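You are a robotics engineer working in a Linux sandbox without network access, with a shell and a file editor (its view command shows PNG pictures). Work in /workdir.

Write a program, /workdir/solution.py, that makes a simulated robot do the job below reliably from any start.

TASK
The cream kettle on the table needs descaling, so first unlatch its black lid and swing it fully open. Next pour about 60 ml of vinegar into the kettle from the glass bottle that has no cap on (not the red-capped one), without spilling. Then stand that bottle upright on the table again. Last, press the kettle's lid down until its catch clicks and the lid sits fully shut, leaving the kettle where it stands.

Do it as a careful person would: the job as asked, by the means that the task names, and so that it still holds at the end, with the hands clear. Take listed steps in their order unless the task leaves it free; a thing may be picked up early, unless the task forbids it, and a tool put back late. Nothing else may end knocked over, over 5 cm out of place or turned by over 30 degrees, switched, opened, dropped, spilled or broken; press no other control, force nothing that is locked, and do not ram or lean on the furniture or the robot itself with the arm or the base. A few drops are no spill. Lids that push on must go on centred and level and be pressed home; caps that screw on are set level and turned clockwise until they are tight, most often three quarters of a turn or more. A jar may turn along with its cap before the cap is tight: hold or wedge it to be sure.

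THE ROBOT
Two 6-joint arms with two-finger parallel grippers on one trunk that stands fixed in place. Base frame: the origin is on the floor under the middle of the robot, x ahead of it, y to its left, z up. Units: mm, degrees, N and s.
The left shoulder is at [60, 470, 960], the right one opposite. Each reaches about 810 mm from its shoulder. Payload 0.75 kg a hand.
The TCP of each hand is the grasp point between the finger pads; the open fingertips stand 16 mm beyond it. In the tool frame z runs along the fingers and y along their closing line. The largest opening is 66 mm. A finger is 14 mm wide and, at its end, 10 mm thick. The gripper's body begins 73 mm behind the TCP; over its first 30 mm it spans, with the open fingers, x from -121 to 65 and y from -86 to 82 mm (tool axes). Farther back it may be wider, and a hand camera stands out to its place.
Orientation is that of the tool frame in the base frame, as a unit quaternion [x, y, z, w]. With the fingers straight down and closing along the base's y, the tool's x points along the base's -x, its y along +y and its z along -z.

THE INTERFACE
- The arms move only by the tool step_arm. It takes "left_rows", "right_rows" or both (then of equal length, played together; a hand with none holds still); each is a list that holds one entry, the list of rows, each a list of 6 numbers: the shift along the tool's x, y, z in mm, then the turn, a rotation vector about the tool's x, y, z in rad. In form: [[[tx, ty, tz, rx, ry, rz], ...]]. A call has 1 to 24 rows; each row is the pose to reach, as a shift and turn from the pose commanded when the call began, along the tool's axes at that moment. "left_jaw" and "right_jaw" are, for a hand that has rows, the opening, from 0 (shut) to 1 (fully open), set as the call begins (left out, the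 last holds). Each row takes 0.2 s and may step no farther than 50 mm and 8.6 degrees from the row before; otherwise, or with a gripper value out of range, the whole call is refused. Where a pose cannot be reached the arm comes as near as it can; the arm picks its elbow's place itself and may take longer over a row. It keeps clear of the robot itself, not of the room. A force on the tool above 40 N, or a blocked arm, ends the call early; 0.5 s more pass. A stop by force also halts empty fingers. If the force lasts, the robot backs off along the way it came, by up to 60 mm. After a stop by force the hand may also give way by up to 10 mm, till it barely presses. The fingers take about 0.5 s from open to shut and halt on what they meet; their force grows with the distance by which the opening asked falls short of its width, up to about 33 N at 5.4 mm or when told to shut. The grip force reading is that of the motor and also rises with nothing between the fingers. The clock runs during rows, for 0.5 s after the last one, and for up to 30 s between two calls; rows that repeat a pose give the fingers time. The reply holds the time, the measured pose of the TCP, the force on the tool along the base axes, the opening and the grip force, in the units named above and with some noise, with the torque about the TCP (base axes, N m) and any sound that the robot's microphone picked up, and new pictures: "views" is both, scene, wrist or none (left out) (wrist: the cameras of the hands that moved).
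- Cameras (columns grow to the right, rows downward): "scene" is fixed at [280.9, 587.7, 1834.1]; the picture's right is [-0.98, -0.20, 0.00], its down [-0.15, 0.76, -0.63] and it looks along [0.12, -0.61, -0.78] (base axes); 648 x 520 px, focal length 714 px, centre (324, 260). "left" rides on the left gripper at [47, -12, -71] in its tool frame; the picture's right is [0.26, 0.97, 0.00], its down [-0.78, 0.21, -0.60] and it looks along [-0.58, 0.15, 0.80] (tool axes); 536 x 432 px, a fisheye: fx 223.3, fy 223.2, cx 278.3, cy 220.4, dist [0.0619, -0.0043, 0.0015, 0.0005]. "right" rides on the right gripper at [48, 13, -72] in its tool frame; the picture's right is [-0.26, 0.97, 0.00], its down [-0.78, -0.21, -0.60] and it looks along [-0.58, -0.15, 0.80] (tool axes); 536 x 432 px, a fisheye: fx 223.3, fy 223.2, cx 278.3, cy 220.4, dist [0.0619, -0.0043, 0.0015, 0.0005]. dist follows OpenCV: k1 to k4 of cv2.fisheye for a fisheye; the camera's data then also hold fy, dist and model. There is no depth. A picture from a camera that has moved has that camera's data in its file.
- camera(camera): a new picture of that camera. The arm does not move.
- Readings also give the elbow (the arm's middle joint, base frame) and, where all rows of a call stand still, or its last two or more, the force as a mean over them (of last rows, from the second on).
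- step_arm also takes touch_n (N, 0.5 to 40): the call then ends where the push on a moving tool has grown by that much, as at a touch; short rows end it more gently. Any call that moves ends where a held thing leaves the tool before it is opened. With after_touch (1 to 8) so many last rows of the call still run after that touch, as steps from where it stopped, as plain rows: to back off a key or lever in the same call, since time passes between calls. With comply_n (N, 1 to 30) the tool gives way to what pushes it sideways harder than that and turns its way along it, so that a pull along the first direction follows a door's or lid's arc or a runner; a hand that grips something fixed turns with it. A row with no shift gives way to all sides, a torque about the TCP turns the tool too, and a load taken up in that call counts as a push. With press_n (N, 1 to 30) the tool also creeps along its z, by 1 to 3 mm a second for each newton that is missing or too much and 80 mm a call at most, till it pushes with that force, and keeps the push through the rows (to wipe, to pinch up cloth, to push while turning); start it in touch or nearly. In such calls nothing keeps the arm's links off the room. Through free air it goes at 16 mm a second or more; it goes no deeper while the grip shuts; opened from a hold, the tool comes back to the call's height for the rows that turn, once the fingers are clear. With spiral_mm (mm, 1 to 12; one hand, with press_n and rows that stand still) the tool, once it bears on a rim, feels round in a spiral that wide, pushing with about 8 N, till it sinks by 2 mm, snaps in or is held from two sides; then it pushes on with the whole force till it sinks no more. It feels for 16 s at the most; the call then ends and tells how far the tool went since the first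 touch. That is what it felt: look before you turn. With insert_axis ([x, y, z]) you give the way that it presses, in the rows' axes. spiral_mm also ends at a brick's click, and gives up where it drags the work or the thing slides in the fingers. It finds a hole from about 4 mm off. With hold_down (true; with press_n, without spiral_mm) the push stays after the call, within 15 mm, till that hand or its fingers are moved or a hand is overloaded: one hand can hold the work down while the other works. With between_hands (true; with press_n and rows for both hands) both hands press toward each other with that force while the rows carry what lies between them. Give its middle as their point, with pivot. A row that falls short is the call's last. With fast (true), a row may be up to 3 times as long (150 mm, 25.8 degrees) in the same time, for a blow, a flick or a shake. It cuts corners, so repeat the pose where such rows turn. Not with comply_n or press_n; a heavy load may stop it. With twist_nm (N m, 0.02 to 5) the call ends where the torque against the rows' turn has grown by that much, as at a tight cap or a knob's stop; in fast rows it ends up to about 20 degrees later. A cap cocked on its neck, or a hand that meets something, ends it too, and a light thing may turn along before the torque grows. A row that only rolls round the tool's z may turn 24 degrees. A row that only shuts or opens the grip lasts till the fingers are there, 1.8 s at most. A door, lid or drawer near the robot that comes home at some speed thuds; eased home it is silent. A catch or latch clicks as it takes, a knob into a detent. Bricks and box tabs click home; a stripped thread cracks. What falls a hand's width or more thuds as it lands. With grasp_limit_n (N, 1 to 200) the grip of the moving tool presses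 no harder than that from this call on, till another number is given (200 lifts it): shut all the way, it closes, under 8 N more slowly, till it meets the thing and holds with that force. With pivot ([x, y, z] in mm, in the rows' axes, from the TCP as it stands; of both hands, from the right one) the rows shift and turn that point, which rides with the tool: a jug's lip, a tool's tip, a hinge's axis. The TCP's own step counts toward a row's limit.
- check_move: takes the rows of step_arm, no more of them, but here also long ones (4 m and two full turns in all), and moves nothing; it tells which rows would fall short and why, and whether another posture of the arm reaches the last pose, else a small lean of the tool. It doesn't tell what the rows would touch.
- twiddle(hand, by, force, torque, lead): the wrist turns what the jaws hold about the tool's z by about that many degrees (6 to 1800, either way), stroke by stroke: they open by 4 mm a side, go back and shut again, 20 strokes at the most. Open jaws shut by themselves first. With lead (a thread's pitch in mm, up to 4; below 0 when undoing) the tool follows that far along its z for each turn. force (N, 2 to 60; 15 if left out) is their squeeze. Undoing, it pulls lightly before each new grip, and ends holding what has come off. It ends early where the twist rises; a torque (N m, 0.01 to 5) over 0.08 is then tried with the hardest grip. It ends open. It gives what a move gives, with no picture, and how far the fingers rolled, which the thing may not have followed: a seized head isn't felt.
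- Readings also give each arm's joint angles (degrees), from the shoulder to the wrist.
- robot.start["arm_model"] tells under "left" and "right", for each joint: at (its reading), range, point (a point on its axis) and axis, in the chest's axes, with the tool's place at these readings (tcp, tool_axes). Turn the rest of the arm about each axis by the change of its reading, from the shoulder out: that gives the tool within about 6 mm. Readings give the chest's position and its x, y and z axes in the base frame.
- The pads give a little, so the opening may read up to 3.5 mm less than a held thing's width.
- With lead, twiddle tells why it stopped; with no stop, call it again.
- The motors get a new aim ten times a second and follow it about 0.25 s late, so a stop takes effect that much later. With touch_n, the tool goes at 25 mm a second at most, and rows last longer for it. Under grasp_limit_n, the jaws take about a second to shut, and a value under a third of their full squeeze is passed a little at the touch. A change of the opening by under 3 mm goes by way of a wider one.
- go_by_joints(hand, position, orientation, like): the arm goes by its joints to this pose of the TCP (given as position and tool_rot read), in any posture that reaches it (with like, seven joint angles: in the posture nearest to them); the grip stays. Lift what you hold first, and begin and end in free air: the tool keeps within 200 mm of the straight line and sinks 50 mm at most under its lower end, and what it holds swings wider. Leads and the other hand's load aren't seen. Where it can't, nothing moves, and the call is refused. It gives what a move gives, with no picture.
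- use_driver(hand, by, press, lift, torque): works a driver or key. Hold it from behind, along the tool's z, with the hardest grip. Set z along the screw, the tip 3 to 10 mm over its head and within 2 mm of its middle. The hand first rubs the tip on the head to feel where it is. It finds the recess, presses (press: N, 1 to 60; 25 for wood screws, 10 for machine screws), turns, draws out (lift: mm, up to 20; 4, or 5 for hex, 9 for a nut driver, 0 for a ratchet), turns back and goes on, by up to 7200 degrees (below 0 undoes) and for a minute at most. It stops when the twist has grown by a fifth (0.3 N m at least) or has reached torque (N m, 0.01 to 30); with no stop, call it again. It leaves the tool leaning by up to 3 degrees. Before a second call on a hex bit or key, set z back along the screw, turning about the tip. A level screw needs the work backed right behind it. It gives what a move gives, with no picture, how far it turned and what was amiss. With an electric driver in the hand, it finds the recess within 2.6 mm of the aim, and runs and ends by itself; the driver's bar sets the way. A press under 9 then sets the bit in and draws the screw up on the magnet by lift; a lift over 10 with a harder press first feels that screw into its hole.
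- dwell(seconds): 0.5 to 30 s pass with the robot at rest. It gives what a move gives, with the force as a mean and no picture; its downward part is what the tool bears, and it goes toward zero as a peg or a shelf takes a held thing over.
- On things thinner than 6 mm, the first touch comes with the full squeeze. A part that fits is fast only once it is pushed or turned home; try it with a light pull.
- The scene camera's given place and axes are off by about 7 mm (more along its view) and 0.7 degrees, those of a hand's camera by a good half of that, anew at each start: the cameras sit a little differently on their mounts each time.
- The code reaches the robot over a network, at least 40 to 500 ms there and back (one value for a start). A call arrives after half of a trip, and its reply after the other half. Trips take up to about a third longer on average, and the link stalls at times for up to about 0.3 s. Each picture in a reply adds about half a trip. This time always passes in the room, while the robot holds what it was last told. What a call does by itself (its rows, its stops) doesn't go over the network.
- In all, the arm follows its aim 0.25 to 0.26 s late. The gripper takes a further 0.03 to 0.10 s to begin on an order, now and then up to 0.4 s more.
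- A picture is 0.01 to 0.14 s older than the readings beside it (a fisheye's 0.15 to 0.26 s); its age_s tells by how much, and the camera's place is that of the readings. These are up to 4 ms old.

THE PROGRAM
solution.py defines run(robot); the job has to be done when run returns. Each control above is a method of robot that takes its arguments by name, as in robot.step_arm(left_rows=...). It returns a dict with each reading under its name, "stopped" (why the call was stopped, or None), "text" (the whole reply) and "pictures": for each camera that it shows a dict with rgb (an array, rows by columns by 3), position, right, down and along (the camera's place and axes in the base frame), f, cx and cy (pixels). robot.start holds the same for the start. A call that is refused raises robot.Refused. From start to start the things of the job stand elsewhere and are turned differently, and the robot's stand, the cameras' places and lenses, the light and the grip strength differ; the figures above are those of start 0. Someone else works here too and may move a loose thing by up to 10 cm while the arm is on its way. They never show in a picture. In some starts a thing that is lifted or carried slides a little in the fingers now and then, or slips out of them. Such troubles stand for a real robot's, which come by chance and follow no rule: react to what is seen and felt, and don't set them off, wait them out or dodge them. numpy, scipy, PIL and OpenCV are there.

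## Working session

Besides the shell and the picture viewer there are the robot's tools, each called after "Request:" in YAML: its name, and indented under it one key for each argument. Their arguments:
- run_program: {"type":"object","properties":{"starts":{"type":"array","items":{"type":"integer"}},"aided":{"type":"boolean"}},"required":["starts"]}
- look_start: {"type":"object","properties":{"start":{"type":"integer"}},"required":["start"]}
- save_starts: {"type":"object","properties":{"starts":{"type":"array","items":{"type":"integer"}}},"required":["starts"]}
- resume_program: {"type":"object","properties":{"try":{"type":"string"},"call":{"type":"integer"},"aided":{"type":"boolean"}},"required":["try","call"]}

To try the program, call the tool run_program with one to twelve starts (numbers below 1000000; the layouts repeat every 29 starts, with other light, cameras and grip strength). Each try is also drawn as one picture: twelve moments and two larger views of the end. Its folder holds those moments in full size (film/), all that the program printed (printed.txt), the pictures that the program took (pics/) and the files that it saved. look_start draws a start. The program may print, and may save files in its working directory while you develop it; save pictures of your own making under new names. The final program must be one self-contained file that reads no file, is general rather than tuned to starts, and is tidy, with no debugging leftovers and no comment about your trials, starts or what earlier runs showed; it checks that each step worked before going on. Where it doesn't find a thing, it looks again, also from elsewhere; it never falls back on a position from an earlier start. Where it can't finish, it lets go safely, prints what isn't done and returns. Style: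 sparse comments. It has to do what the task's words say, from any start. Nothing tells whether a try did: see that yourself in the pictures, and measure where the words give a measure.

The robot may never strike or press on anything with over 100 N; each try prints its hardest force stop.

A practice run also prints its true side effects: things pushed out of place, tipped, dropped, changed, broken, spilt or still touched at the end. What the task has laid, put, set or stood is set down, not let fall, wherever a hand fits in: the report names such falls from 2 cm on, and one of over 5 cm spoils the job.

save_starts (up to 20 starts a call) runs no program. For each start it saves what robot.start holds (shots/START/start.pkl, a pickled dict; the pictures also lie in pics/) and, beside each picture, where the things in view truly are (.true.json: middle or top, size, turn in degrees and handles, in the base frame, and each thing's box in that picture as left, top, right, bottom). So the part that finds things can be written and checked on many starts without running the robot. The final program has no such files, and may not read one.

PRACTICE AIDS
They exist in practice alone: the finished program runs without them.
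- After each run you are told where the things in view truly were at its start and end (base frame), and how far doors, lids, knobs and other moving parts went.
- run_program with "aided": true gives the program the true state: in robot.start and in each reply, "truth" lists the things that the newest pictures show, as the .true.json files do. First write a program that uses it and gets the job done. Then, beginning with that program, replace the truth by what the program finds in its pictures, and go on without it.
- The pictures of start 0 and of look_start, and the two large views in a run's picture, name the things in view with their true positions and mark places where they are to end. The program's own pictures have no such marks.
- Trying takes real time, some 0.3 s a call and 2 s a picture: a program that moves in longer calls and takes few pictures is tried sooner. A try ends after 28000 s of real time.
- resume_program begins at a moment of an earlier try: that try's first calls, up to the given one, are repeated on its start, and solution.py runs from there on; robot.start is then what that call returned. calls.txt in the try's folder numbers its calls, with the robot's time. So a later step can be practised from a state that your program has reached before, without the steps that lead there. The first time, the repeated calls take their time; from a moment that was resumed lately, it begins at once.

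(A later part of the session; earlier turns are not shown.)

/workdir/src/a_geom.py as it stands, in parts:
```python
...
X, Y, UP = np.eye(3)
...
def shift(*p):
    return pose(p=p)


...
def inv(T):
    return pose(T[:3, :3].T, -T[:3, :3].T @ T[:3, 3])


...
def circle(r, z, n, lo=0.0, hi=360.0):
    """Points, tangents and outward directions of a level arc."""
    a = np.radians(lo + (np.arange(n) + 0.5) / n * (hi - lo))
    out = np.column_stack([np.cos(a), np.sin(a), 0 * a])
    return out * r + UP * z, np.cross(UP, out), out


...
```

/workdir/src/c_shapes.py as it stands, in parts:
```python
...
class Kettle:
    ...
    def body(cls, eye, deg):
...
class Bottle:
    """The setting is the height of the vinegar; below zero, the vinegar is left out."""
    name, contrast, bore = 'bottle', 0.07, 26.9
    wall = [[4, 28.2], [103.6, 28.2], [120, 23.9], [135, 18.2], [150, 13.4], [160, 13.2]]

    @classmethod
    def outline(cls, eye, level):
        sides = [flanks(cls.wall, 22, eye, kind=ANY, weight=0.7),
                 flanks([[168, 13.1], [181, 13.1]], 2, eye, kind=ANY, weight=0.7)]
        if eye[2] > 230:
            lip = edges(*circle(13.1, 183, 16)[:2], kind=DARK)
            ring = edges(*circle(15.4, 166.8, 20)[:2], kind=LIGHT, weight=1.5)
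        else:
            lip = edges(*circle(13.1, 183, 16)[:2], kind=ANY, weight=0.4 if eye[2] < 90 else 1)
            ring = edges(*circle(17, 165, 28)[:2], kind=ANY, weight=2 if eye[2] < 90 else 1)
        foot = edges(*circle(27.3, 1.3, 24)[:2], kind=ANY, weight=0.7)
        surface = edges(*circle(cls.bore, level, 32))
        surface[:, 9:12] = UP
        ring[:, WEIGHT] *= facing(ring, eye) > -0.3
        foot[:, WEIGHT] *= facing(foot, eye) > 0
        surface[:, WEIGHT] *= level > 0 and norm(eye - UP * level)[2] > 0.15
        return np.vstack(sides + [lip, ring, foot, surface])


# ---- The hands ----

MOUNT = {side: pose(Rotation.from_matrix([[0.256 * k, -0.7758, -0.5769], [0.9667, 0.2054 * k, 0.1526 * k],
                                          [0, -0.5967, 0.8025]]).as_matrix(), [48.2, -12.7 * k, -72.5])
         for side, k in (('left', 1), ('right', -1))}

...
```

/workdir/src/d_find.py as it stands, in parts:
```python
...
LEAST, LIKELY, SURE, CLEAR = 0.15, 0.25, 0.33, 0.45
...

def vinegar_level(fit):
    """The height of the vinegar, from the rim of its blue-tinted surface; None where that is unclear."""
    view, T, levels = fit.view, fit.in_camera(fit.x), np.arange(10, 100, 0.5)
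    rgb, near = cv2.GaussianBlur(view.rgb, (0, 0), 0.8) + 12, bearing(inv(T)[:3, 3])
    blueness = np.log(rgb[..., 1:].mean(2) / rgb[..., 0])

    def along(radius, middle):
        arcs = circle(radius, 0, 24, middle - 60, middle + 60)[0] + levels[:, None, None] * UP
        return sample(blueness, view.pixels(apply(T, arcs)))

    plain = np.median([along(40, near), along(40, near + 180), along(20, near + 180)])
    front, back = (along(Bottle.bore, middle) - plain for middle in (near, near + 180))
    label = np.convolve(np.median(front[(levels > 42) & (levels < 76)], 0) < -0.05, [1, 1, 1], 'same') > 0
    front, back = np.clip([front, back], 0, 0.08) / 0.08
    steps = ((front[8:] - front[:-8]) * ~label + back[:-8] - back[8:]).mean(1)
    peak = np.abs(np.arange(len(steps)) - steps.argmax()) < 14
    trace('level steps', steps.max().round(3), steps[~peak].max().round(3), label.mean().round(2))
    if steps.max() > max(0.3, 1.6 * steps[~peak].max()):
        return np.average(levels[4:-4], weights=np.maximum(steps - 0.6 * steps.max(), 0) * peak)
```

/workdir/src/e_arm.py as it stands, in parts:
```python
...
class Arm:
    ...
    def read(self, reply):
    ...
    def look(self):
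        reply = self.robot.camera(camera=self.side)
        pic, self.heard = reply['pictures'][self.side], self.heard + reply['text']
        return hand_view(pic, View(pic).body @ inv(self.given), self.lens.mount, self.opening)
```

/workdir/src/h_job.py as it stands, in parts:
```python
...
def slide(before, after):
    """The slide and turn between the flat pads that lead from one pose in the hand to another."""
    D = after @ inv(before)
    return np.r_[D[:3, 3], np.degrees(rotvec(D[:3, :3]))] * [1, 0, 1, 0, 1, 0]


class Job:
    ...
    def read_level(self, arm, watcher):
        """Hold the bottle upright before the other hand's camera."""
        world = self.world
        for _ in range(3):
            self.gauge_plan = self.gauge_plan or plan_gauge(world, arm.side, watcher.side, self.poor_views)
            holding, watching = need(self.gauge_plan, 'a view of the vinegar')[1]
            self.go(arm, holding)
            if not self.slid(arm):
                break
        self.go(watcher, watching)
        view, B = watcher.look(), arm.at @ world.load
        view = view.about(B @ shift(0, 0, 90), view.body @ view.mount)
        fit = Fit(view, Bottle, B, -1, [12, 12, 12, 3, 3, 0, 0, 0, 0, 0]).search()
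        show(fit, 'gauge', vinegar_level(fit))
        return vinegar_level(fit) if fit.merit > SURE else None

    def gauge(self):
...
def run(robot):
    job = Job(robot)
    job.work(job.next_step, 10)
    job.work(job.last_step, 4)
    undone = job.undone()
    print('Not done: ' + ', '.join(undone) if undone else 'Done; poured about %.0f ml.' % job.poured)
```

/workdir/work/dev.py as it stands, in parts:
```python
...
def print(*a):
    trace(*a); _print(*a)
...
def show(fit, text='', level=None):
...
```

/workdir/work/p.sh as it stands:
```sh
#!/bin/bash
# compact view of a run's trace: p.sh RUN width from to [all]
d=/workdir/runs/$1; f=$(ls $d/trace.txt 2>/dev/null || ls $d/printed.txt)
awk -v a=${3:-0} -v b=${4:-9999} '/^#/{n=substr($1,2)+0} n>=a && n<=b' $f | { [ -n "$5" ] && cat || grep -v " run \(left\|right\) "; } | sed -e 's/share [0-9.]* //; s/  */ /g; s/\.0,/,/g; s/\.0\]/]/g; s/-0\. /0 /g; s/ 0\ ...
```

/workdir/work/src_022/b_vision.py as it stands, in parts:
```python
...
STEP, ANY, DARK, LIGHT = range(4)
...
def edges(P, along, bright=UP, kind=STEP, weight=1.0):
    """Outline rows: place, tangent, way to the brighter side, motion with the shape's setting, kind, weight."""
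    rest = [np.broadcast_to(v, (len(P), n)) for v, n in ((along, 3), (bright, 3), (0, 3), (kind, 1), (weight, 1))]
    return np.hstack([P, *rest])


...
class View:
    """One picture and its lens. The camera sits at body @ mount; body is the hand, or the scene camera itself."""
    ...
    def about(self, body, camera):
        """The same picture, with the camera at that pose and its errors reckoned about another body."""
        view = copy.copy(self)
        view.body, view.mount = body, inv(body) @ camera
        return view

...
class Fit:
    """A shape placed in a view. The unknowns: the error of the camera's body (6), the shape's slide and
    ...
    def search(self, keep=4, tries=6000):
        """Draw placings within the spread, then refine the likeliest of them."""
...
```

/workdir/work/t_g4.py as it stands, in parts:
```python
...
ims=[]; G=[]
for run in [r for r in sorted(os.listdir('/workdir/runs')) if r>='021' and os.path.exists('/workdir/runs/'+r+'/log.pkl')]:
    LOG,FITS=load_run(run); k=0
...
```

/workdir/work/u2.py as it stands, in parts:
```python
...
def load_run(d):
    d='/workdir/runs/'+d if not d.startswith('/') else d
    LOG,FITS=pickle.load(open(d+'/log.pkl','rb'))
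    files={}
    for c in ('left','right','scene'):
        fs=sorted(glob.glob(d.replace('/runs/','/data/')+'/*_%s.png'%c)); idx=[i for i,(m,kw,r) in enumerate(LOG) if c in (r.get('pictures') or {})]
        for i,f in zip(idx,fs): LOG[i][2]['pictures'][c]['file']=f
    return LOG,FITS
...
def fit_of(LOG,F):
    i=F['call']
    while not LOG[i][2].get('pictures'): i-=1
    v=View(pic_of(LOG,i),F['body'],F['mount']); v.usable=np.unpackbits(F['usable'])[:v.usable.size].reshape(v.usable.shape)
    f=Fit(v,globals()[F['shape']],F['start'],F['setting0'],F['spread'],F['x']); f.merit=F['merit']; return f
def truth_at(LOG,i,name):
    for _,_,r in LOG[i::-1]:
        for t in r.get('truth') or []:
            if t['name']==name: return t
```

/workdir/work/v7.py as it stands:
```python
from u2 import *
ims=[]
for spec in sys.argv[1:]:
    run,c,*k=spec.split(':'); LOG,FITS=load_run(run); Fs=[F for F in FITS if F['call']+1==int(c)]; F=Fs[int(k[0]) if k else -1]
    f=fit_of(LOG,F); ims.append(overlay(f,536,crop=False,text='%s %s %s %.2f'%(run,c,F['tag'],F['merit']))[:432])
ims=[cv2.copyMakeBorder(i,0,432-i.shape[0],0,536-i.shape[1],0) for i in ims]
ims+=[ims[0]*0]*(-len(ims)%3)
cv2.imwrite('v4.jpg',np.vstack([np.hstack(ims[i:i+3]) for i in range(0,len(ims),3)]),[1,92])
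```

View /workdir/work/v4.jpg

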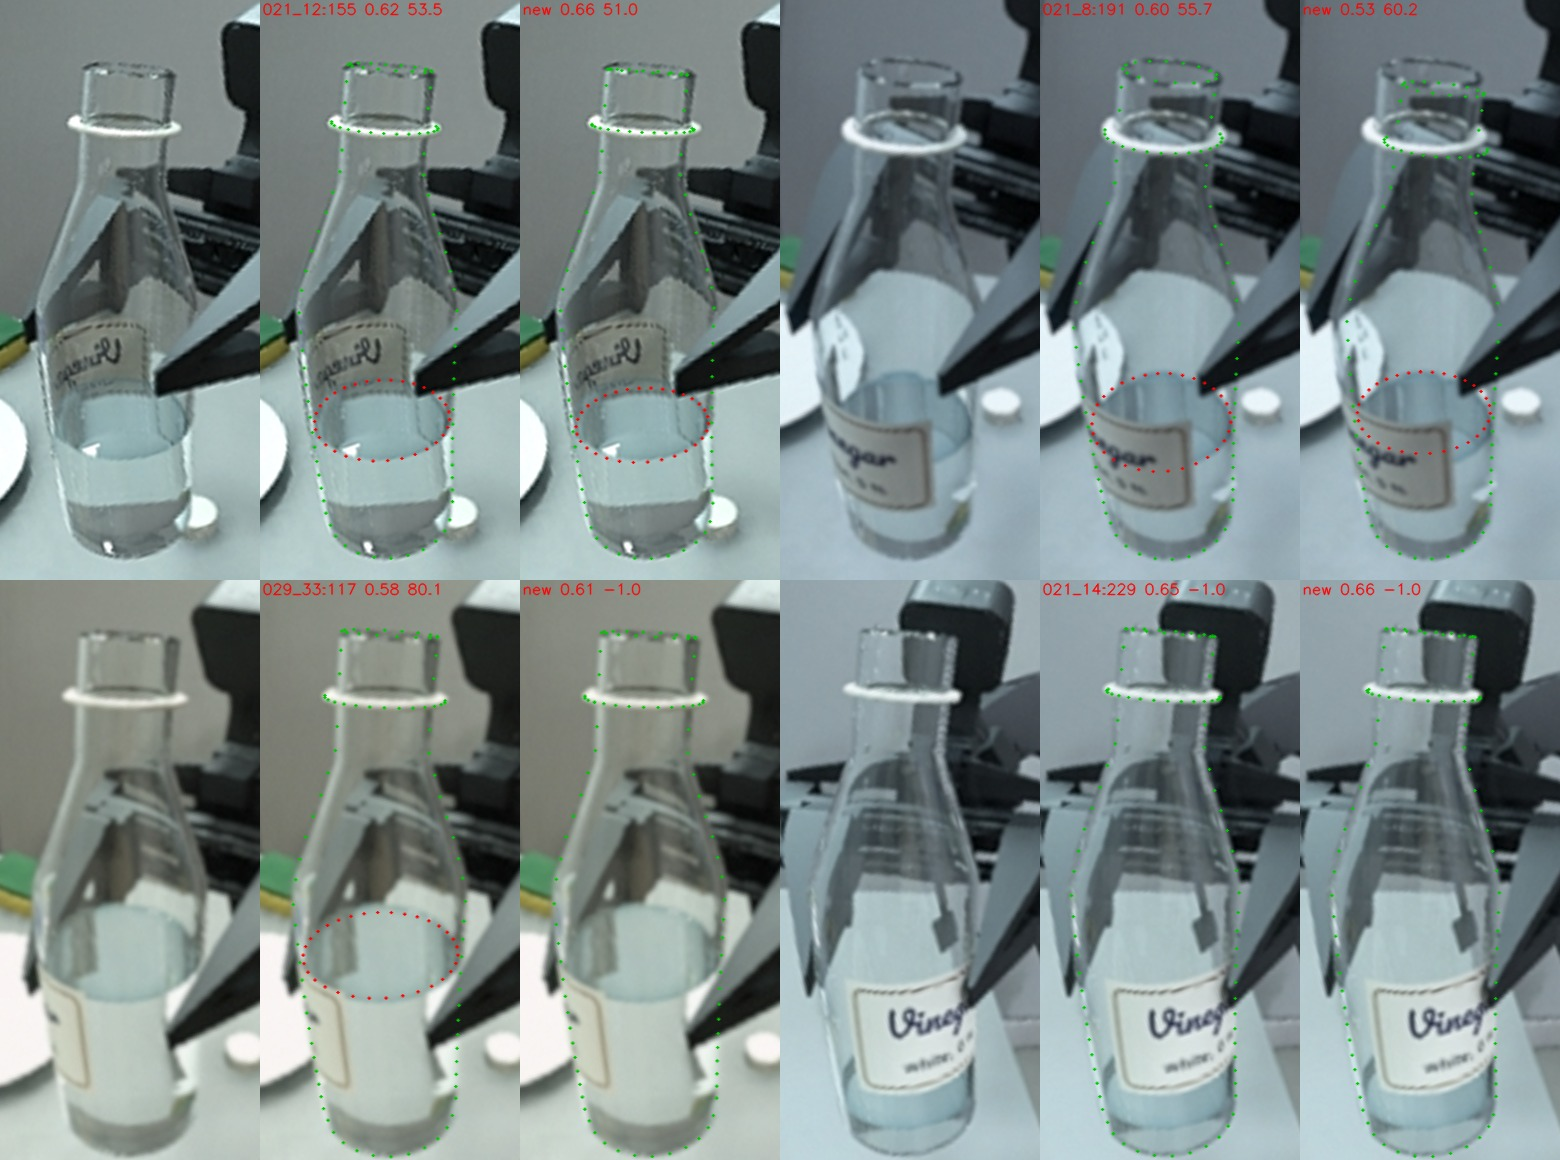

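```bash
cd /workdir; python3 - <<'E'
p='src/c_shapes.py'; s=open(p).read()
s=s.replace('''    name, contrast, bore = 'bottle', 0.07, 26.9
''','''    name, contrast, bore = 'bottle', 0.07, 26.9
    foot = dict(kind=ANY, weight=0.7)
''')
s=s.replace("""        foot = edges(*circle(27.3, 1.3, 24)[:2], kind=ANY, weight=0.7)
""","""        foot = edges(*circle(27.3, 1.3, 24), **cls.foot)
""")
s=s.replace('''        return np.vstack(sides + [lip, ring, foot, surface])

''','''        return np.vstack(sides + [lip, ring, foot, surface])


class RaisedBottle(Bottle):
    """Held up over the table, the foot is darker than what lies behind it."""
    foot = dict(kind=STEP, weight=1.1)

''')
open(p,'w').write(s)
p='src/d_find.py'; s=open(p).read()
s=s.replace('''def vinegar_level(fit):''','''def find_raised_bottle(view, B):
    """The errors of both arms add up here, so the search starts from several places round B."""
    view = view.about(B @ shift(0, 0, 90), view.body @ view.mount)
    return max((Fit(view, RaisedBottle, B, -1, [16, 16, 16, 3.5, 3.5, 0, 0, 0, 0, 0], np.pad(start, (0, 7))).search(4, 4000)
                for start in 18 * np.array([0 * UP, X, -X, Y, -Y, UP, -UP])), key=merit)


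def vinegar_level(fit):''')
open(p,'w').write(s)
p='src/h_job.py'; s=open(p).read()
s=s.replace('''        view, B = watcher.look(), arm.at @ world.load
        view = view.about(B @ shift(0, 0, 90), view.body @ view.mount)
        fit = Fit(view, Bottle, B, -1, [12, 12, 12, 3, 3, 0, 0, 0, 0, 0]).search()
        show(fit, 'gauge', vinegar_level(fit))
        return vinegar_level(fit) if fit.merit > SURE else None
''','''        fit = find_raised_bottle(watcher.look(), arm.at @ world.load)
        show(fit, 'gauge', vinegar_level(fit))
        return vinegar_level(fit) if fit.merit > CLEAR else None
''')
open(p,'w').write(s)
E
cd work; cat > t_g9.py <<'E'
from t_g3 import *
import multiprocessing as mp
G=pickle.load(open('gauges2.pkl','rb')); O={r[0]:r for r in pickle.load(open('g5_1.7.pkl','rb'))}
ref={n:np.median([r[1] if r[1]>0 and not n.startswith('021_14') else r[7],r[5],r[7]]) for n,r in O.items()}
ref.update({'021_8:64':80.2,'025_15:118':82,'028_39:165':69.2,'024_23:159':81.3,'025_23:123':81.0})
def one(g):
    F=g['F']; v=View(g['pic'],F['body'],F['mount']); v.usable=np.unpackbits(F['usable'])[:v.usable.size].reshape(v.usable.shape)
    t=time.time(); f=find_raised_bottle(v,F['start']); return g['name'],f.merit,vinegar_level(f) or -1,time.time()-t
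with mp.Pool(2) as p: R=p.map(one,G,4)
for n,m,L,t in R:
    if abs(L-ref[n])>1.2 or m<0.5: print(n,'%.2f %.1f ref %.1f'%(m,L,ref[n]))
print(len(R),np.mean([r[3] for r in R]))
E
export OMP_NUM_THREADS=1 OPENBLAS_NUM_THREADS=1; time python3 t_g9.py
```

```text
022_13:38 0.45 51.5 ref 51.8
022_13:42 0.44 -1.0 ref -1.0
022_13:46 0.47 50.9 ref 50.7
025_23:123 0.61 84.8 ref 81.0
029_34:103 0.63 -1.0 ref 79.1
157 2.4310750991675505
real	3m12.827s
user	5m51.110s
sys	0m4.977s
```

```bash
cd /workdir/work; ./p.sh 030_start124 150 60 480 | grep -E "STEP|slid|GAUGED|POURING|set down|Trouble" | cut -c1-130 | awk '{ if ($3=="slid") { printf "%s ", $0; print "" } else print }' | head -90
```

```text
#78 247s slid [ 0.1 0 -0.5 0 0.4 0 ] in all [0 0 0 0 0 0.] 56.3 
#78 247s STEP gauge
#80 259s slid [19. 0 2.2 0 -0.3 0 ] in all [0 0 0 0 0 0.] 56.3 
#82 277s slid [17.3 0 1.6 0 -3.9 0 ] in all [19. 0 2.2 0 -0.3 0 ] 56.3 
#84 294s slid [-0.8 0 0.1 0 -0.1 0 ] in all [36.1 0 5. 0 -4.1 0 ] 56.3 
#87 305s GAUGED 80.0 mm, 0.0 ml after tilt None
#87 305s STEP stand_bottle
#90 317s slid [-1.1 0 0.1 0 0 0 ] in all [36.1 0 5. 0 -4.1 0 ] 56.3 
#92 323s slid [ 3.4 0 -0.5 0 -1.2 0 ] in all [36.1 0 5. 0 -4.1 0 ] 56.2 
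#116 359s set down -43 [ 1.1 0.3 -36.1] [-6.8 -5.4 10.2] {'name': 'vinegar bottle', 'centre': [474, -165, 912], 'size': [58, 58, 1
#123 377s STEP locate
#124 377s STEP take_bottle
#146 446s slid [-1.5 0 -0.6 0 0.6 0 ] in all [0 0 0 0 0 0.] 56.2 
#146 446s STEP try_pour
#150 473s slid [ 3.5 0 0.4 0 1.3 0 ] in all [0 0 0 0 0 0.] 56.2 
#155 485s slid [ 2.8 0 0.5 0 1.2 0 ] in all [0 0 0 0 0 0.] 56.2 
#159 494s slid [ 2.8 0 0.2 0 1.4 0 ] in all [0 0 0 0 0 0.] 56.2 
#166 509s POURING 82.8 read 83.18 true (81, 99, 81.5, [313, 37, 1166])
#169 522s STEP gauge
#172 537s slid [ 8. 0 2.6 0 -0.1 0 ] in all [0 0 0 0 0 0.] 55.8 
#174 547s slid [-0.1 0 0.1 0 0 0 ] in all [ 8. 0 2.6 0 -0.1 0 ] 55.8 
#176 555s GAUGED 80.5 mm, -1.3 ml after tilt 83.18361425406177
#176 555s STEP try_pour
#184 589s slid [ 1.2 0 0.1 0 1.3 0 ] in all [ 8. 0 2.6 0 -0.1 0 ] 55.8 
#188 598s slid [ 1.4 0 0.1 0 1.1 0 ] in all [ 8. 0 2.6 0 -0.1 0 ] 55.8 
#195 615s POURING 87.09 read 86.92 true (85, 89, 85.5, [316, 36, 1166])
#198 627s STEP gauge
#201 636s slid [13.3 0 1. 0 2.2 0 ] in all [ 8. 0 2.6 0 -0.1 0 ] 55.8 
#202 636s slid [-0.1 0 0.1 0 0.2 0 ] in all [21.4 0 3.2 0 2.1 0 ] 55.8 
#204 654s GAUGED 69.7 mm, 23.3 ml after tilt 86.92151478222388
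#204 654s STEP stand_bottle
#207 666s slid [-0.2 0 -0.1 0 0.2 0 ] in all [21.4 0 3.2 0 2.1 0 ] 55.8 
#209 673s slid [ 0.1 0 -0.8 0 0.1 0 ] in all [21.4 0 3.2 0 2.1 0 ] 55.8 
#222 693s set down -13 [ 1.2 0.3 -5.2] [-3. -1.5 9.3] {'name': 'vinegar bottle', 'centre': [471, -169, 912], 'size': [58, 58, 183]
#229 712s STEP locate
#230 712s STEP take_bottle
#252 780s slid [26.9 0 4.1 0 1.9 0 ] in all [0 0 0 0 0 0.] 55.8 
#252 780s STEP stand_bottle
#253 780s slid [ 0 0 0 0 0 0.] in all [26.9 0 4.1 0 1.9 0 ] 55.8 
#255 792s slid [ 1.4 0 -0.4 0 -0.9 0 ] in all [26.9 0 4.1 0 1.9 0 ] 55.8 
#269 814s set down -10 [ 0.2 0.9 -3.3] [-7.9 -4.9 8.4] {'name': 'vinegar bottle', 'centre': [474, -168, 912], 'size': [58, 58, 183
#276 832s STEP locate
#277 832s STEP take_bottle
#301 902s slid [26.6 0 4.2 0 2.3 0 ] in all [0 0 0 0 0 0.] 56.0 
#301 902s STEP stand_bottle
#302 902s slid [-0.1 0 0 0 0 0 ] in all [26.6 0 4.2 0 2.3 0 ] 56.0 
#304 908s slid [ 0.6 0 -0.1 0 -1.2 0 ] in all [26.6 0 4.2 0 2.3 0 ] 56.0 
#314 925s set down 2 [ 0.4 0.9 14. ] [-5.8 -3.7 11. ] {'name': 'vinegar bottle', 'centre': [477, -166, 912], 'size': [58, 58, 183]
#321 944s STEP locate
#322 944s STEP take_bottle
#346 1017s slid [-6. 0 0 0 0.9 0 ] in all [0 0 0 0 0 0.] 55.6 
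#346 1017s STEP try_pour
#351 1043s slid [12.6 0 1.1 0 -0.1 0 ] in all [-6. 0 0 0 0.9 0 ] 55.6 
#356 1054s slid [ 0 0 0 0 -0.1 0 ] in all [ 6.7 0 1.1 0 0.7 0 ] 55.6 
#360 1063s slid [-0.1 0 -0.3 0 0.1 0 ] in all [ 6.7 0 1.1 0 0.7 0 ] 55.6 
#369 1082s POURING 87.48 read 87.59 true (87, 81, 87.5, [316, 40, 1167])
#372 1095s STEP gauge
#375 1109s slid [-1.6 0 0.5 0 -0.1 0 ] in all [ 6.7 0 1.1 0 0.7 0 ] 55.6 
#377 1117s GAUGED 58.2 mm, 49.5 ml after tilt 87.58530898813835
#377 1117s STEP try_pour
#385 1149s slid [ 6.2 0 0.5 0 2.2 0 ] in all [ 6.7 0 1.1 0 0.7 0 ] 55.6 
#389 1158s slid [ 0.6 0 -1.6 0 1.1 0 ] in all [13. 0 1.3 0 2.9 0 ] 55.6 
#395 1174s POURING 88.28 read 88.24 true (88, 78, 88.5, [315, 38, 1166])
#398 1187s STEP gauge
#401 1202s slid [ 5.5 0 0.3 0 0.5 0 ] in all [13. 0 1.3 0 2.9 0 ] 55.6 
#402 1202s slid [ 1.3 0 -0.1 0 -0.3 0 ] in all [18.4 0 1.5 0 3.3 0 ] 55.6 
#404 1218s GAUGED 52.5 mm, 62.4 ml after tilt 88.23869524812069
#404 1218s STEP stand_bottle
#407 1231s slid [ 0.7 0 0.2 0 -0.4 0 ] in all [18.4 0 1.5 0 3.3 0 ] 55.6 
#409 1236s slid [ 2.6 0 -0.3 0 -1.2 0 ] in all [18.4 0 1.5 0 3.3 0 ] 55.6 
#423 1258s set down -13 [ 0.6 0.4 -6. ] [-3.8 -2.5 9.5] {'name': 'vinegar bottle', 'centre': [480, -163, 912], 'size': [58, 58, 18
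#430 1277s STEP locate
#431 1277s STEP shut_lid
#475 1410s STEP leave
```

```bash
cd /workdir/work; ./p.sh 030_start124 215 56 117 all | grep -vE "level steps" | sed 's/trim \[[^]]*\]//; s/lid 82.0 \[[^]]*\] -8[0-9.]* 0//' | cut -c1-170
```

```text
#56 170s FIT locate Kettle merit 0.57 support 92 x [ 0.4 1.6 5.1 0.3 -0.4 0.4 0.1 -0.3 0.1 0 ] setting 82.0  [469, -165, 911] 0
#56 170s lid edges [0.02 0.9 ]
#56 170s FIT locate Bottle merit 0.78 support 89 x [ 0.7 0 -1.6 0.1 -0.1 0.1 1. -1.6 0 0 ] setting 80.5  [469, -165, 911] 0
#56 170s STEP take_bottle
#57 198s run right 12 at [ 391.2 -211.7 1050. ] err [1.9 0.3 4.5] q [ 34. -9. 109. 13. 46. -14.]  F [ 1. -0.4 7.5] open 66.0
#58 198s FIT sight Bottle merit 0.46 support 52 x [ 0.7 2.9 5.3 1.4 2.7 -1.7 1.1 -12.5 0 0 ] setting 80.5  [469, -165, 911] 0
#59 207s run right 23 at [ 395.7 -219.1 919.3] err [ 1. -1.5 1.8] q [ 37. 12. 148. 0 -58. -0.]  F [3.4 1.9 9. ] open 66.0
#60 207s FIT track Bottle merit 0.57 support 49 x [ 0 0 0.1 0 0 0 0 0 0 0 ] setting 80.5  [469, -165, 911] 0
#61 210s run right 2 at [ 423.7 -210. 918. ] err [ 0.6 -1. 1.6] q [ 34. 16. 143. -3. -59. 4.]  F [-8.1 -4.4 7.9] open 66.0
#62 210s FIT track Bottle merit 0.55 support 45 x [-0.2 -0.8 -0.4 0.1 -0.1 -0.1 0 0 0 0 ] setting 80.5  [469, -165, 911] 0
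#63 213s run right 2 at [ 442.3 -194.5 911.5] err [-0.1 -1.4 -0.5] q [ 35. 20. 137. -3. -57. 4.]  F [-8.5 -7.1 5.4] open 66.0
#64 213s FIT track Bottle merit 0.56 support 46 x [-0.6 -0.6 -0.5 0.1 -0.1 -0.2 0 0 0 0 ] setting 80.5  [469, -165, 911] 0
#65 217s run right 2 at [ 454.7 -183.1 908.1] err [ 0.6 0.2 -0.8] q [ 35. 22. 134. -4. -56. 5.]  F [-10.4 -5.5 7.1] open 66.0
#66 217s FIT track Bottle merit 0.52 support 43 x [-0.6 -0.6 0.2 0 -0.5 -0.1 0 0 0 0 ] setting 80.5  [469, -165, 911] 0
#67 220s run right 2 at [ 463.8 -176.5 905.7] err [ 0.3 -1.4 -0.3] q [ 35. 23. 131. -3. -55. 5.]  F [-8.1 -7.6 5.9] open 66.0
#68 220s FIT track Bottle merit 0.40 support 32 x [-1. -0.2 -0.3 0 0.8 0.2 0 0 0 0 ] setting 80.5  [469, -165, 911] 0
#69 223s run right 2 at [ 473. -168.4 902.3] err [ 0.2 -0.8 -0.8] q [ 35. 25. 129. -2. -55. 4.]  F [-7.8 -6.7 7.2] open 66.0
#70 223s FIT track Bottle merit 0.34 support 27 x [ 3. -0.2 0.8 0 0.2 0.2 0 0 0 0 ] setting 80.5  [469, -165, 911] 0
#71 226s run right 1 at [ 472.3 -166.8 903. ] err [-0.3 0.9 -3.2] q [ 36. 25. 129. -2. -55. 4.]  F [ 1. 1.8 -8. ] open 66.0
#72 228s run right 1 at [ 472.5 -167.1 903. ] err [-0.1 0.6 -3.2] q [ 35. 25. 129. -3. -54. 4.]  F [ 6.3 5.6 -8.8] open 66.0
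#73 229s run right 1 at [ 472.5 -167.2 903.3] err [-0.1 0.5 -2.9] q [ 35. 25. 129. -3. -54. 4.]  F [ 7.6 5.6 -9.7] open 66.0
#74 230s run right 1 at [ 472.5 -167.3 905.5] err [-0.1 0.4 -0.7] q [ 35. 25. 129. -3. -54. 4.]  F [ 9.6 7.4 -11.3] open 66.0
#76 233s FIT load Bottle merit 0.38 support 35 x [17.4 0.3 2.1 0.1 -2.2 -0.8 0 0 0 0 ] setting -1.0  [468, -165, 912] 0
#77 247s run right 9 at [ 468.3 -170.1 972.6] err [-3.5 -1.7 -2.9] q [ 35. 12. 129. -3. -42. 5.]  F [ -0.9 0.5 -16.6] open 56.3
#78 247s FIT load Bottle merit 0.39 support 34 x [-0.1 0 0 0 -0.2 0.1 0 0 0 0 ] setting -1.0  [465, -167, 978] 0
#78 247s slid [ 0.1 0 -0.5 0 0.4 0 ] in all [0 0 0 0 0 0.] 56.3
#78 247s STEP gauge
#79 259s run right 12 at [ 397.4 -147.4 1022.9] err [-3.6 -0.7 0.8] q [ 25. 7. 126. -67. -57. 42.]  F [ 0.3 2.4 -13.2] open 56.3
#80 259s FIT load Bottle merit 0.34 support 27 x [-0.1 0.1 -0.2 0 0.1 0.1 0 0 0 0 ] setting -1.0  [399, -150, 1027] 4
#80 259s slid [19. 0 2.2 0 -0.3 0 ] in all [0 0 0 0 0 0.] 56.3
#81 277s run right 4 at [ 401.8 -146.4 1040.7] err [ 1. 0.1 -0.4] q [ 24. 5. 124. -69. -55. 47.]  F [ 2. -1.2 -14.4] open 56.3
#82 277s FIT load Bottle merit 0.43 support 33 x [-0.7 0 -0.1 0 0.2 0 0 0 0 0 ] setting -1.0  [404, -149, 1045] 4
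#82 277s slid [17.3 0 1.6 0 -3.9 0 ] in all [19. 0 2.2 0 -0.3 0 ] 56.3
#83 294s run right 4 at [ 399.8 -143.7 1058.5] err [-1.2 1. 0.1] q [ 25. 2. 121. -77. -51. 56.]  F [ 1.5 -0.2 -14. ] open 56.3
#84 294s FIT load Bottle merit 0.43 support 34 x [0 0.1 -0.1 0 0.2 0 0 0 0 0 ] setting -1.0  [403, -146, 1064] 4
#84 294s slid [-0.8 0 0.1 0 -0.1 0 ] in all [36.1 0 5. 0 -4.1 0 ] 56.3
#86 305s run left 20 at [ 332.1 -52.3 1162. ] err [ 1.7 2.1 -2. ] q [-60. 25. 44. -9. 71. 105.]  F [ -9.8 18.1 -10.6] open 65.8
#87 305s FIT gauge Bottle merit 0.49 support 38 x [ 6.3 3. -4.4 1.2 0.4 0 0 0 0 0 ] setting 80.0  [404, -145, 1068] 5
#87 305s GAUGED 80.0 mm, 0.0 ml after tilt None
#87 305s STEP stand_bottle
#89 317s run left 20 at [ 302.9 466.7 1160.6] err [ 2.1 -3. 2.4] q [ -1. -19. 90. 0 109. -0.]  F [11.1 -1.2 6.5] open 65.8
#90 317s FIT load Bottle merit 0.43 support 33 x [ 0.2 0.1 -0.1 0 0 0.1 0 0 0 0 ] setting -1.0  [403, -145, 1071] 5
#90 317s slid [-1.1 0 0.1 0 0 0 ] in all [36.1 0 5. 0 -4.1 0 ] 56.3
#91 323s run right 13 at [ 478. -170.1 1007.2] err [ 2.4 -2.3 5.5] q [ 35. 7. 125. -5. -29. 7.]  F [ 2.8 -1. 1.4] open 56.2
#92 323s FIT load Bottle merit 0.37 support 28 x [-1. -0.1 0 0 0.2 0.1 0 0 0 0 ] setting -1.0  [476, -168, 1013] 3
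#92 323s slid [ 3.4 0 -0.5 0 -1.2 0 ] in all [36.1 0 5. 0 -4.1 0 ] 56.2
#93 327s run right 4 at [ 474.9 -168.8 977.6] err [-0.7 -1. 3.9] q [ 35. 11. 127. -4. -35. 6.]  F [2.4 1.7 5.3] open 56.2
#94 328s run right 1 at [ 474.9 -169.3 974.5] err [-0.7 -1.5 0.8] q [ 35. 11. 127. -4. -35. 6.]  F [-4.1 -3.4 3.2] open 56.2
#95 330s run right 4 at [ 475.5 -166.5 963.4] err [-0.1 1.3 1.7] q [ 35. 13. 127. -4. -37. 6.]  F [ 0.3 -0.7 5.1] open 56.2
#96 332s run right 1 at [ 475.7 -166.3 959.3] err [0.1 1.5 0.6] q [ 35. 14. 127. -4. -37. 6.]  F [0.5 1.9 4.8] open 56.2
#97 333s run right 1 at [ 476.1 -166.8 956.5] err [0.5 1. 0.8] q [ 35. 14. 127. -5. -38. 6.]  F [0.3 3.3 4.1] open 56.2
#98 334s run right 1 at [ 476. -167.9 953.7] err [ 0.4 -0.1 1. ] q [ 35. 15. 127. -5. -39. 6.]  F [2.5 2.9 3.5] open 56.2
#99 336s run right 1 at [ 477.1 -168.6 950.6] err [ 1.5 -0.8 0.9] q [ 35. 15. 127. -4. -39. 5.]  F [ 0.3 -0.9 1.2] open 56.2
#100 337s run right 1 at [ 475.9 -167.4 947.6] err [0.3 0.4 0.9] q [ 35. 16. 127. -4. -40. 5.]  F [1.5 1.6 4.4] open 56.2
#101 338s run right 1 at [ 476.1 -167.5 944.9] err [0.5 0.3 1.2] q [ 35. 16. 127. -4. -40. 5.]  F [3.1 2.1 4.9] open 56.2
#102 340s run right 1 at [ 476.6 -167.9 941.7] err [ 1. -0.1 1. ] q [ 35. 17. 127. -4. -41. 5.]  F [3.2 2.4 5. ] open 56.2
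#103 341s run right 1 at [ 476.2 -168.1 938.5] err [ 0.6 -0.3 0.8] q [ 35. 17. 127. -4. -41. 6.]  F [2.9 1.8 4.1] open 56.2
#104 342s run right 1 at [ 476.1 -168.3 934.4] err [ 0.5 -0.5 -0.3] q [ 35. 18. 128. -4. -42. 5.]  F [-0.8 -0.1 4.2] open 56.2
#105 344s run right 1 at [ 475.9 -168.1 931.1] err [ 0.3 -0.3 -0.6] q [ 35. 18. 128. -4. -42. 5.]  F [-2.1 -2.8 4.4] open 56.2
#106 345s run right 1 at [ 476. -167.8 928.7] err [ 0.4 0 0 ] q [ 35. 19. 127. -4. -43. 5.]  F [-3. -3.3 3.5] open 56.2
#107 347s run right 1 at [ 476.2 -167.7 926.6] err [0.6 0.1 0.9] q [ 35. 19. 127. -4. -43. 5.]  F [-0.5 -1.5 4. ] open 56.2
#108 348s run right 1 at [ 476.2 -167.6 923.6] err [0.6 0.2 0.9] q [ 35. 20. 128. -4. -44. 5.]  F [ 0.8 -0.8 5.3] open 56.2
#109 349s run right 1 at [ 476.1 -167.6 920.4] err [0.5 0.2 0.7] q [ 35. 20. 128. -4. -44. 5.]  F [ 0.3 -0.7 4.7] open 56.2
#110 351s run right 1 at [ 476. -167.9 915.3] err [ 0.4 -0.1 -1.4] q [ 35. 21. 128. -4. -45. 5.]  F [-3.7 -2. 5.6] open 56.2
#111 352s run right 1 at [ 476. -167.7 912.9] err [ 0.4 0.1 -0.8] q [ 35. 21. 128. -4. -45. 5.]  F [-2.6 -2.1 4.4] open 56.2
#112 353s run right 1 at [ 476.2 -167.5 911.7] err [0.6 0.3 1. ] q [ 35. 22. 128. -4. -46. 5.]  F [0.4 0 4.2] open 56.2
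#113 355s run right 1 at [ 476.1 -167.8 907.7] err [ 0.5 0 0 ] q [ 35. 23. 128. -4. -47. 5.]  F [-1.3 0.6 5.1] open 56.2
#114 356s run right 1 at [ 476.3 -168.2 905.8] err [ 0.7 -0.4 1.1] q [ 35. 23. 128. -4. -47. 5.]  F [-3.2 -2.7 6.8] open 56.2
#115 357s run right 1 at [ 476.5 -167.9 905.7] err [ 0.9 -0.1 4. ] q [ 35. 23. 128. -4. -48. 5.]  F [-3.1 -2.6 7.8] open 56.2
#116 359s run right 1 at [ 476.7 -167.5 905.6] err [1.1 0.3 6.9] q [ 35. 23. 128. -4. -49. 5.]  F [-6.8 -5.4 10.2] open 56.2
#116 359s set down -43 [ 1.1 0.3 -36.1] [-6.8 -5.4 10.2] {'name': 'vinegar bottle', 'centre': [474, -165, 912], 'size': [58, 58, 183], 'yaw': 117, 'tilt': 3, 'foot_top_z'
#117 360s run right 1 at [ 476.9 -167.6 905.9] err [ 0.2 -0.1 0.3] q [ 35. 23. 128. -4. -49. 5.]  F [-0.9 0.2 -5.1] open 56.2
```

```bash
cd /workdir/work; python3 v7.py 030_start124:68 030_start124:70 030_start124:76 030_start124:78 030_start124:80 030_start124:82 030_start124:146 030_start124:201 030_start124:252
```

```text
(no output)
```

View /workdir/work/v4.jpg

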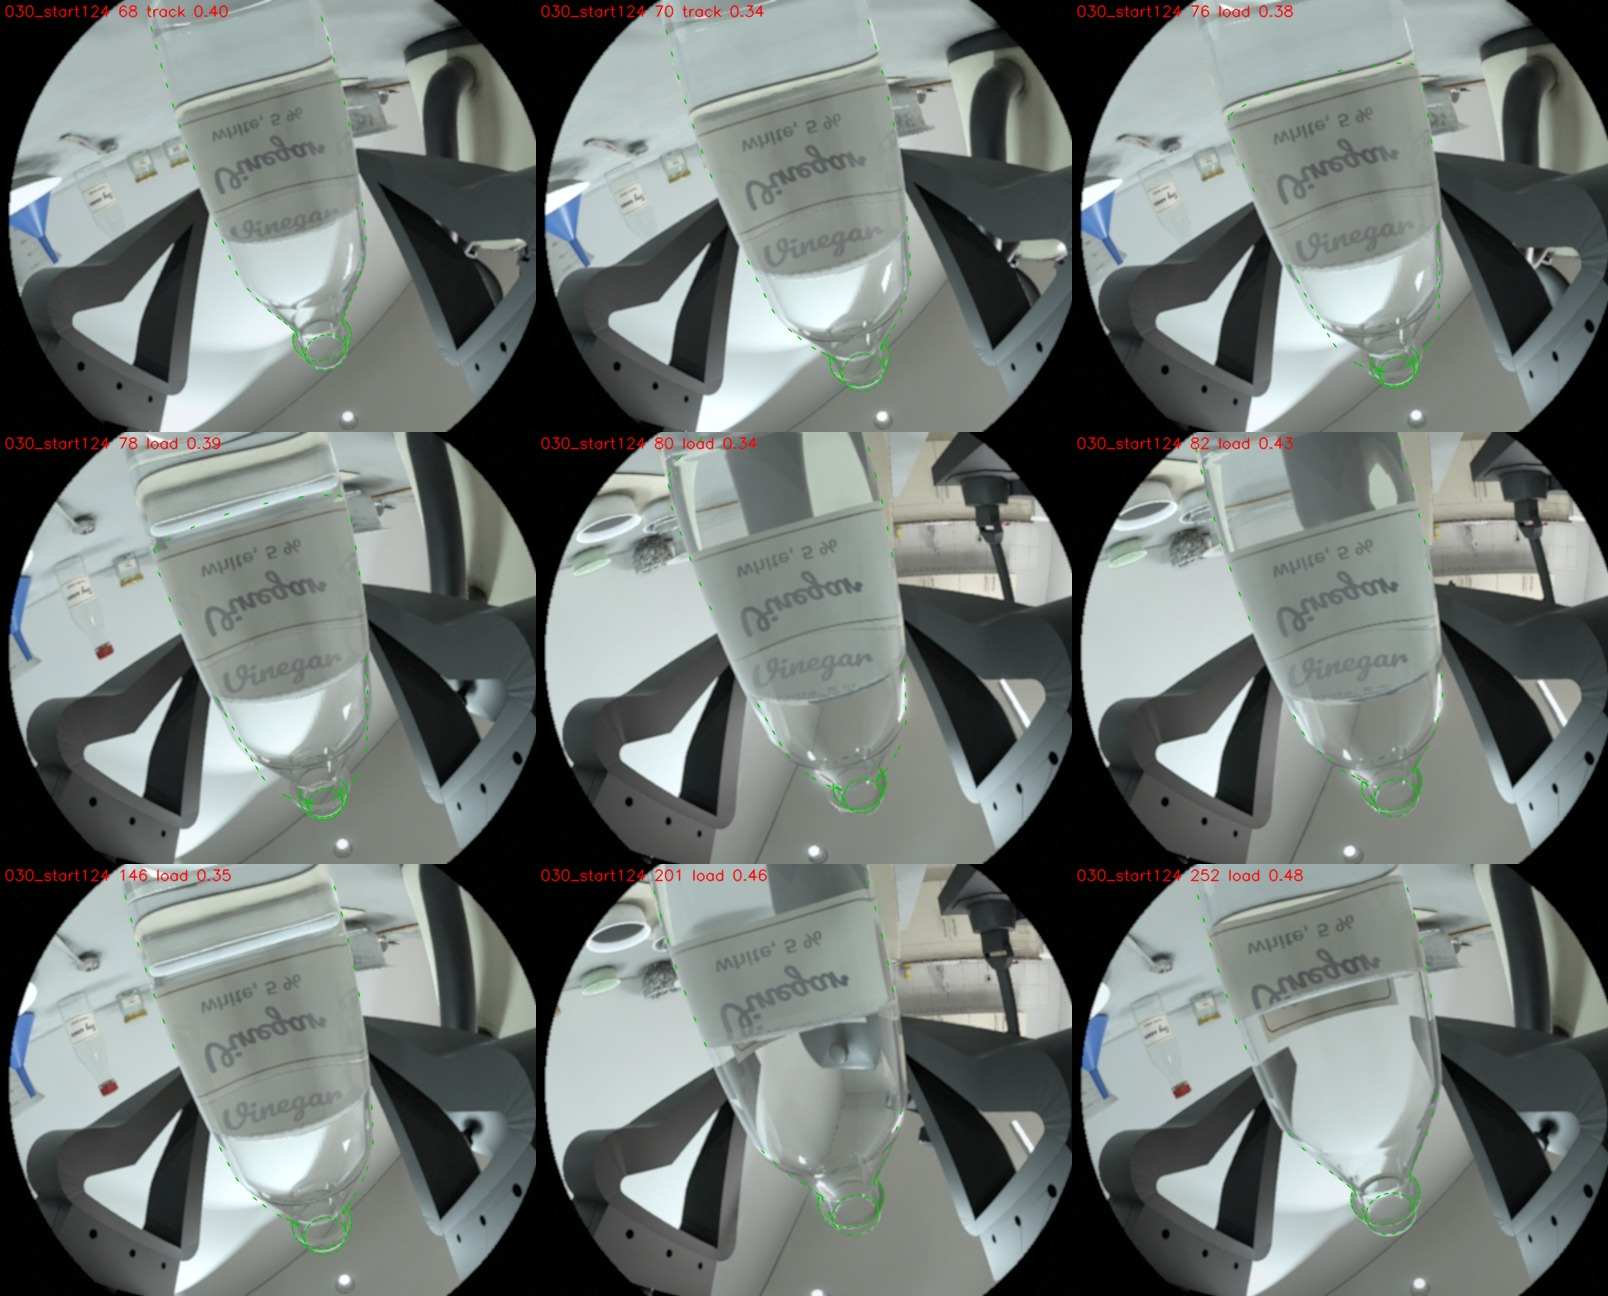

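```bash
cd /workdir/work; cat > t_h1.py <<'E'
from t_g3 import *
import multiprocessing as mp
class Close(Bottle):
    foot=dict(kind=ANY,weight=0.0)
def one(run):
    LOG,FITS=load_run(run); out=[]; k=0; prev=None
    for F in FITS:
        first=F['tag']=='load' and prev=='track'; prev=F['tag']
        if F['tag']!='load': continue
        k+=1
        if not(first or k%5==2): continue
        f=fit_of(LOG,F); v=f.view; H=f.held; i=F['call']
        side=[c for c in LOG[i][2]['pictures']][0] if LOG[i][2].get('pictures') else None
        tr=truth_at(LOG,i,'vinegar bottle'); row=[]
        for shape in (Bottle,Close):
            fs=[Fit(v,shape,v.body@shift(mm,0,0)@H,-1,[6,1,3,1,3,1,0,0,0,0]).search(2,1500) for mm in (0,-18,-34,18,34)]
            row.append([(g.merit,slide(H,g.held)[0],slide(H,g.held)[2],slide(H,g.held)[4]) for g in fs])
        out.append(('%s:%d'%(run.replace('start',''),i+1),first,inv(H)[2,3],row))
    return out
runs=[r for r in sorted(os.listdir('/workdir/runs')) if r>='023' and os.path.exists('/workdir/runs/'+r+'/log.pkl')]
with mp.Pool(2) as p: R=sum(p.map(one,runs,1),[])
pickle.dump(R,open('h1.pkl','wb'))
E
export OMP_NUM_THREADS=1 OPENBLAS_NUM_THREADS=1; time python3 t_h1.py; cat > t_h2.py <<'E'
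import pickle,numpy as np
R=pickle.load(open('h1.pkl','rb')); M=[[],[]]; gaps=[[],[]]
for n,first,h,row in R:
    t=[]
    for j,fs in enumerate(row):
        b=max(fs); alt=max([f for f in fs if abs(f[1]-b[1])>9],default=(0,0,0,0)); M[j].append(b[0]); gaps[j].append(b[0]-alt[0]); t.append((b,alt))
    if min(gaps[0][-1],gaps[1][-1])<0.025 or abs(t[0][0][1])>7 or abs(t[1][0][1])>7: print(n,'F' if first else ' ','h%.0f'%h,' | '.join('%.2f %+.0f (alt %.2f %+.0f)'%(b[0],b[1],a[0],a[1]) for b,a in t))
print(len(R))
for j in (0,1): print(np.percentile(M[j],[0,2,10,50]).round(2),np.percentile(gaps[j],[2,5,10,25,50]).round(3))
E
python3 t_h2.py
```

```text
023_14:61 F h78 0.46 -0 (alt 0.44 -42) | 0.47 -0 (alt 0.41 -35)
023_14:63   h77 0.44 -0 (alt 0.43 -34) | 0.46 -0 (alt 0.42 -34)
023_17:60 F h77 0.45 -38 (alt 0.42 -0) | 0.42 -0 (alt 0.40 -33)
023_17:62   h76 0.44 -40 (alt 0.39 -19) | 0.42 +1 (alt 0.42 -19)
023_17:122   h85 0.48 +0 (alt 0.47 -40) | 0.50 +0 (alt 0.42 -31)
023_18:68 F h77 0.37 +0 (alt 0.37 -40) | 0.39 +0 (alt 0.35 -34)
023_18:70   h79 0.44 -0 (alt 0.43 -42) | 0.45 -0 (alt 0.39 -10)
023_19:57 F h79 0.43 -35 (alt 0.42 +1) | 0.43 +1 (alt 0.41 -28)
023_19:59   h79 0.42 -27 (alt 0.35 -6) | 0.41 -18 (alt 0.38 -0)
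024_23:152 F h75 0.44 -36 (alt 0.41 -0) | 0.44 +0 (alt 0.43 -37)
024_23:154   h75 0.43 -37 (alt 0.42 -0) | 0.43 -0 (alt 0.41 -37)
024_24:59 F h77 0.39 +0 (alt 0.38 -39) | 0.41 -26 (alt 0.40 +4)
024_24:61   h76 0.40 -10 (alt 0.39 +0) | 0.40 +0 (alt 0.39 -11)
024_25:56 F h78 0.46 -39 (alt 0.45 -0) | 0.47 +0 (alt 0.44 -36)
024_25:99 F h78 0.46 -40 (alt 0.45 -0) | 0.47 -0 (alt 0.42 -30)
024_25:101   h77 0.45 -35 (alt 0.44 +0) | 0.45 -0 (alt 0.45 -33)
024_27:93   h91 0.42 +26 (alt 0.42 +1) | 0.44 +26 (alt 0.43 +1)
025_10:71   h78 0.55 -37 (alt 0.55 -0) | 0.57 -0 (alt 0.50 -35)
025_15:113   h78 0.48 -1 (alt 0.45 -34) | 0.48 +0 (alt 0.43 -34)
025_23:281 F h76 0.48 -36 (alt 0.43 +0) | 0.46 -37 (alt 0.46 +1)
025_23:357 F h77 0.43 -37 (alt 0.42 -0) | 0.44 +0 (alt 0.43 -36)
025_23:421   h79 0.43 -0 (alt 0.43 -34) | 0.45 +0 (alt 0.42 -36)
025_24:66 F h77 0.40 -0 (alt 0.39 -36) | 0.41 -0 (alt 0.39 -30)
025_24:68   h76 0.39 +0 (alt 0.39 -34) | 0.41 -31 (alt 0.40 +0)
025_24:141   h77 0.41 +0 (alt 0.39 -13) | 0.41 -0 (alt 0.38 -31)
025_25:59 F h77 0.47 -0 (alt 0.47 -36) | 0.49 -0 (alt 0.42 -31)
025_25:61   h77 0.44 +0 (alt 0.43 -36) | 0.45 -33 (alt 0.44 -0)
025_25:128   h78 0.48 -35 (alt 0.44 +0) | 0.47 -34 (alt 0.45 +0)
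025_26:64   h78 0.46 -36 (alt 0.41 -17) | 0.45 -30 (alt 0.42 -17)
028_52:75 F h77 0.47 -37 (alt 0.35 +1) | 0.44 -35 (alt 0.37 -20)
028_52:77   h75 0.43 -36 (alt 0.36 +1) | 0.42 -35 (alt 0.37 +0)
028_52:150   h77 0.45 -38 (alt 0.37 -28) | 0.40 -34 (alt 0.38 -0)
029_33:78 F h77 0.42 +5 (alt 0.40 -33) | 0.44 +5 (alt 0.41 -31)
029_34:95 F h70 0.47 +28 (alt 0.37 -27) | 0.48 +28 (alt 0.39 -29)
029_34:162 F h68 0.45 +34 (alt 0.43 -2) | 0.47 +34 (alt 0.44 -19)
029_34:164   h125 0.45 -25 (alt 0.40 +0) | 0.46 -25 (alt 0.41 +0)
030_116:68 F h79 0.46 -39 (alt 0.39 -0) | 0.41 +1 (alt 0.41 -35)
030_116:70   h80 0.43 -39 (alt 0.40 +0) | 0.42 +0 (alt 0.42 -34)
030_119:70 F h75 0.44 -0 (alt 0.41 -35) | 0.44 +0 (alt 0.42 -30)
030_119:72   h75 0.43 -28 (alt 0.42 -18) | 0.43 -33 (alt 0.42 +0)
030_124:76 F h42 0.39 -0 (alt 0.37 -26) | 0.42 -16 (alt 0.37 -34)
030_124:78   h42 0.40 -0 (alt 0.39 +12) | 0.40 -15 (alt 0.39 +30)
030_124:92   h82 0.38 -0 (alt 0.35 -15) | 0.39 -0 (alt 0.36 -31)
030_124:144 F h74 0.38 -33 (alt 0.37 -19) | 0.39 -16 (alt 0.36 -28)
030_124:250 F h74 0.39 -34 (alt 0.37 -19) | 0.38 -32 (alt 0.37 -14)
030_124:299 F h79 0.37 -37 (alt 0.36 -16) | 0.38 -33 (alt 0.37 +3)
030_124:344 F h70 0.41 -29 (alt 0.36 -2) | 0.39 -15 (alt 0.39 -30)
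030_125:72 F h77 0.40 -0 (alt 0.39 -34) | 0.42 +1 (alt 0.39 -34)
178
[0.37 0.39 0.42 0.48] [0.003 0.004 0.01  0.035 0.072]
[0.38 0.39 0.42 0.5 ] [0.003 0.005 0.018 0.049 0.091]
real	3m47.213s
user	6m46.930s
sys	0m3.654s
```

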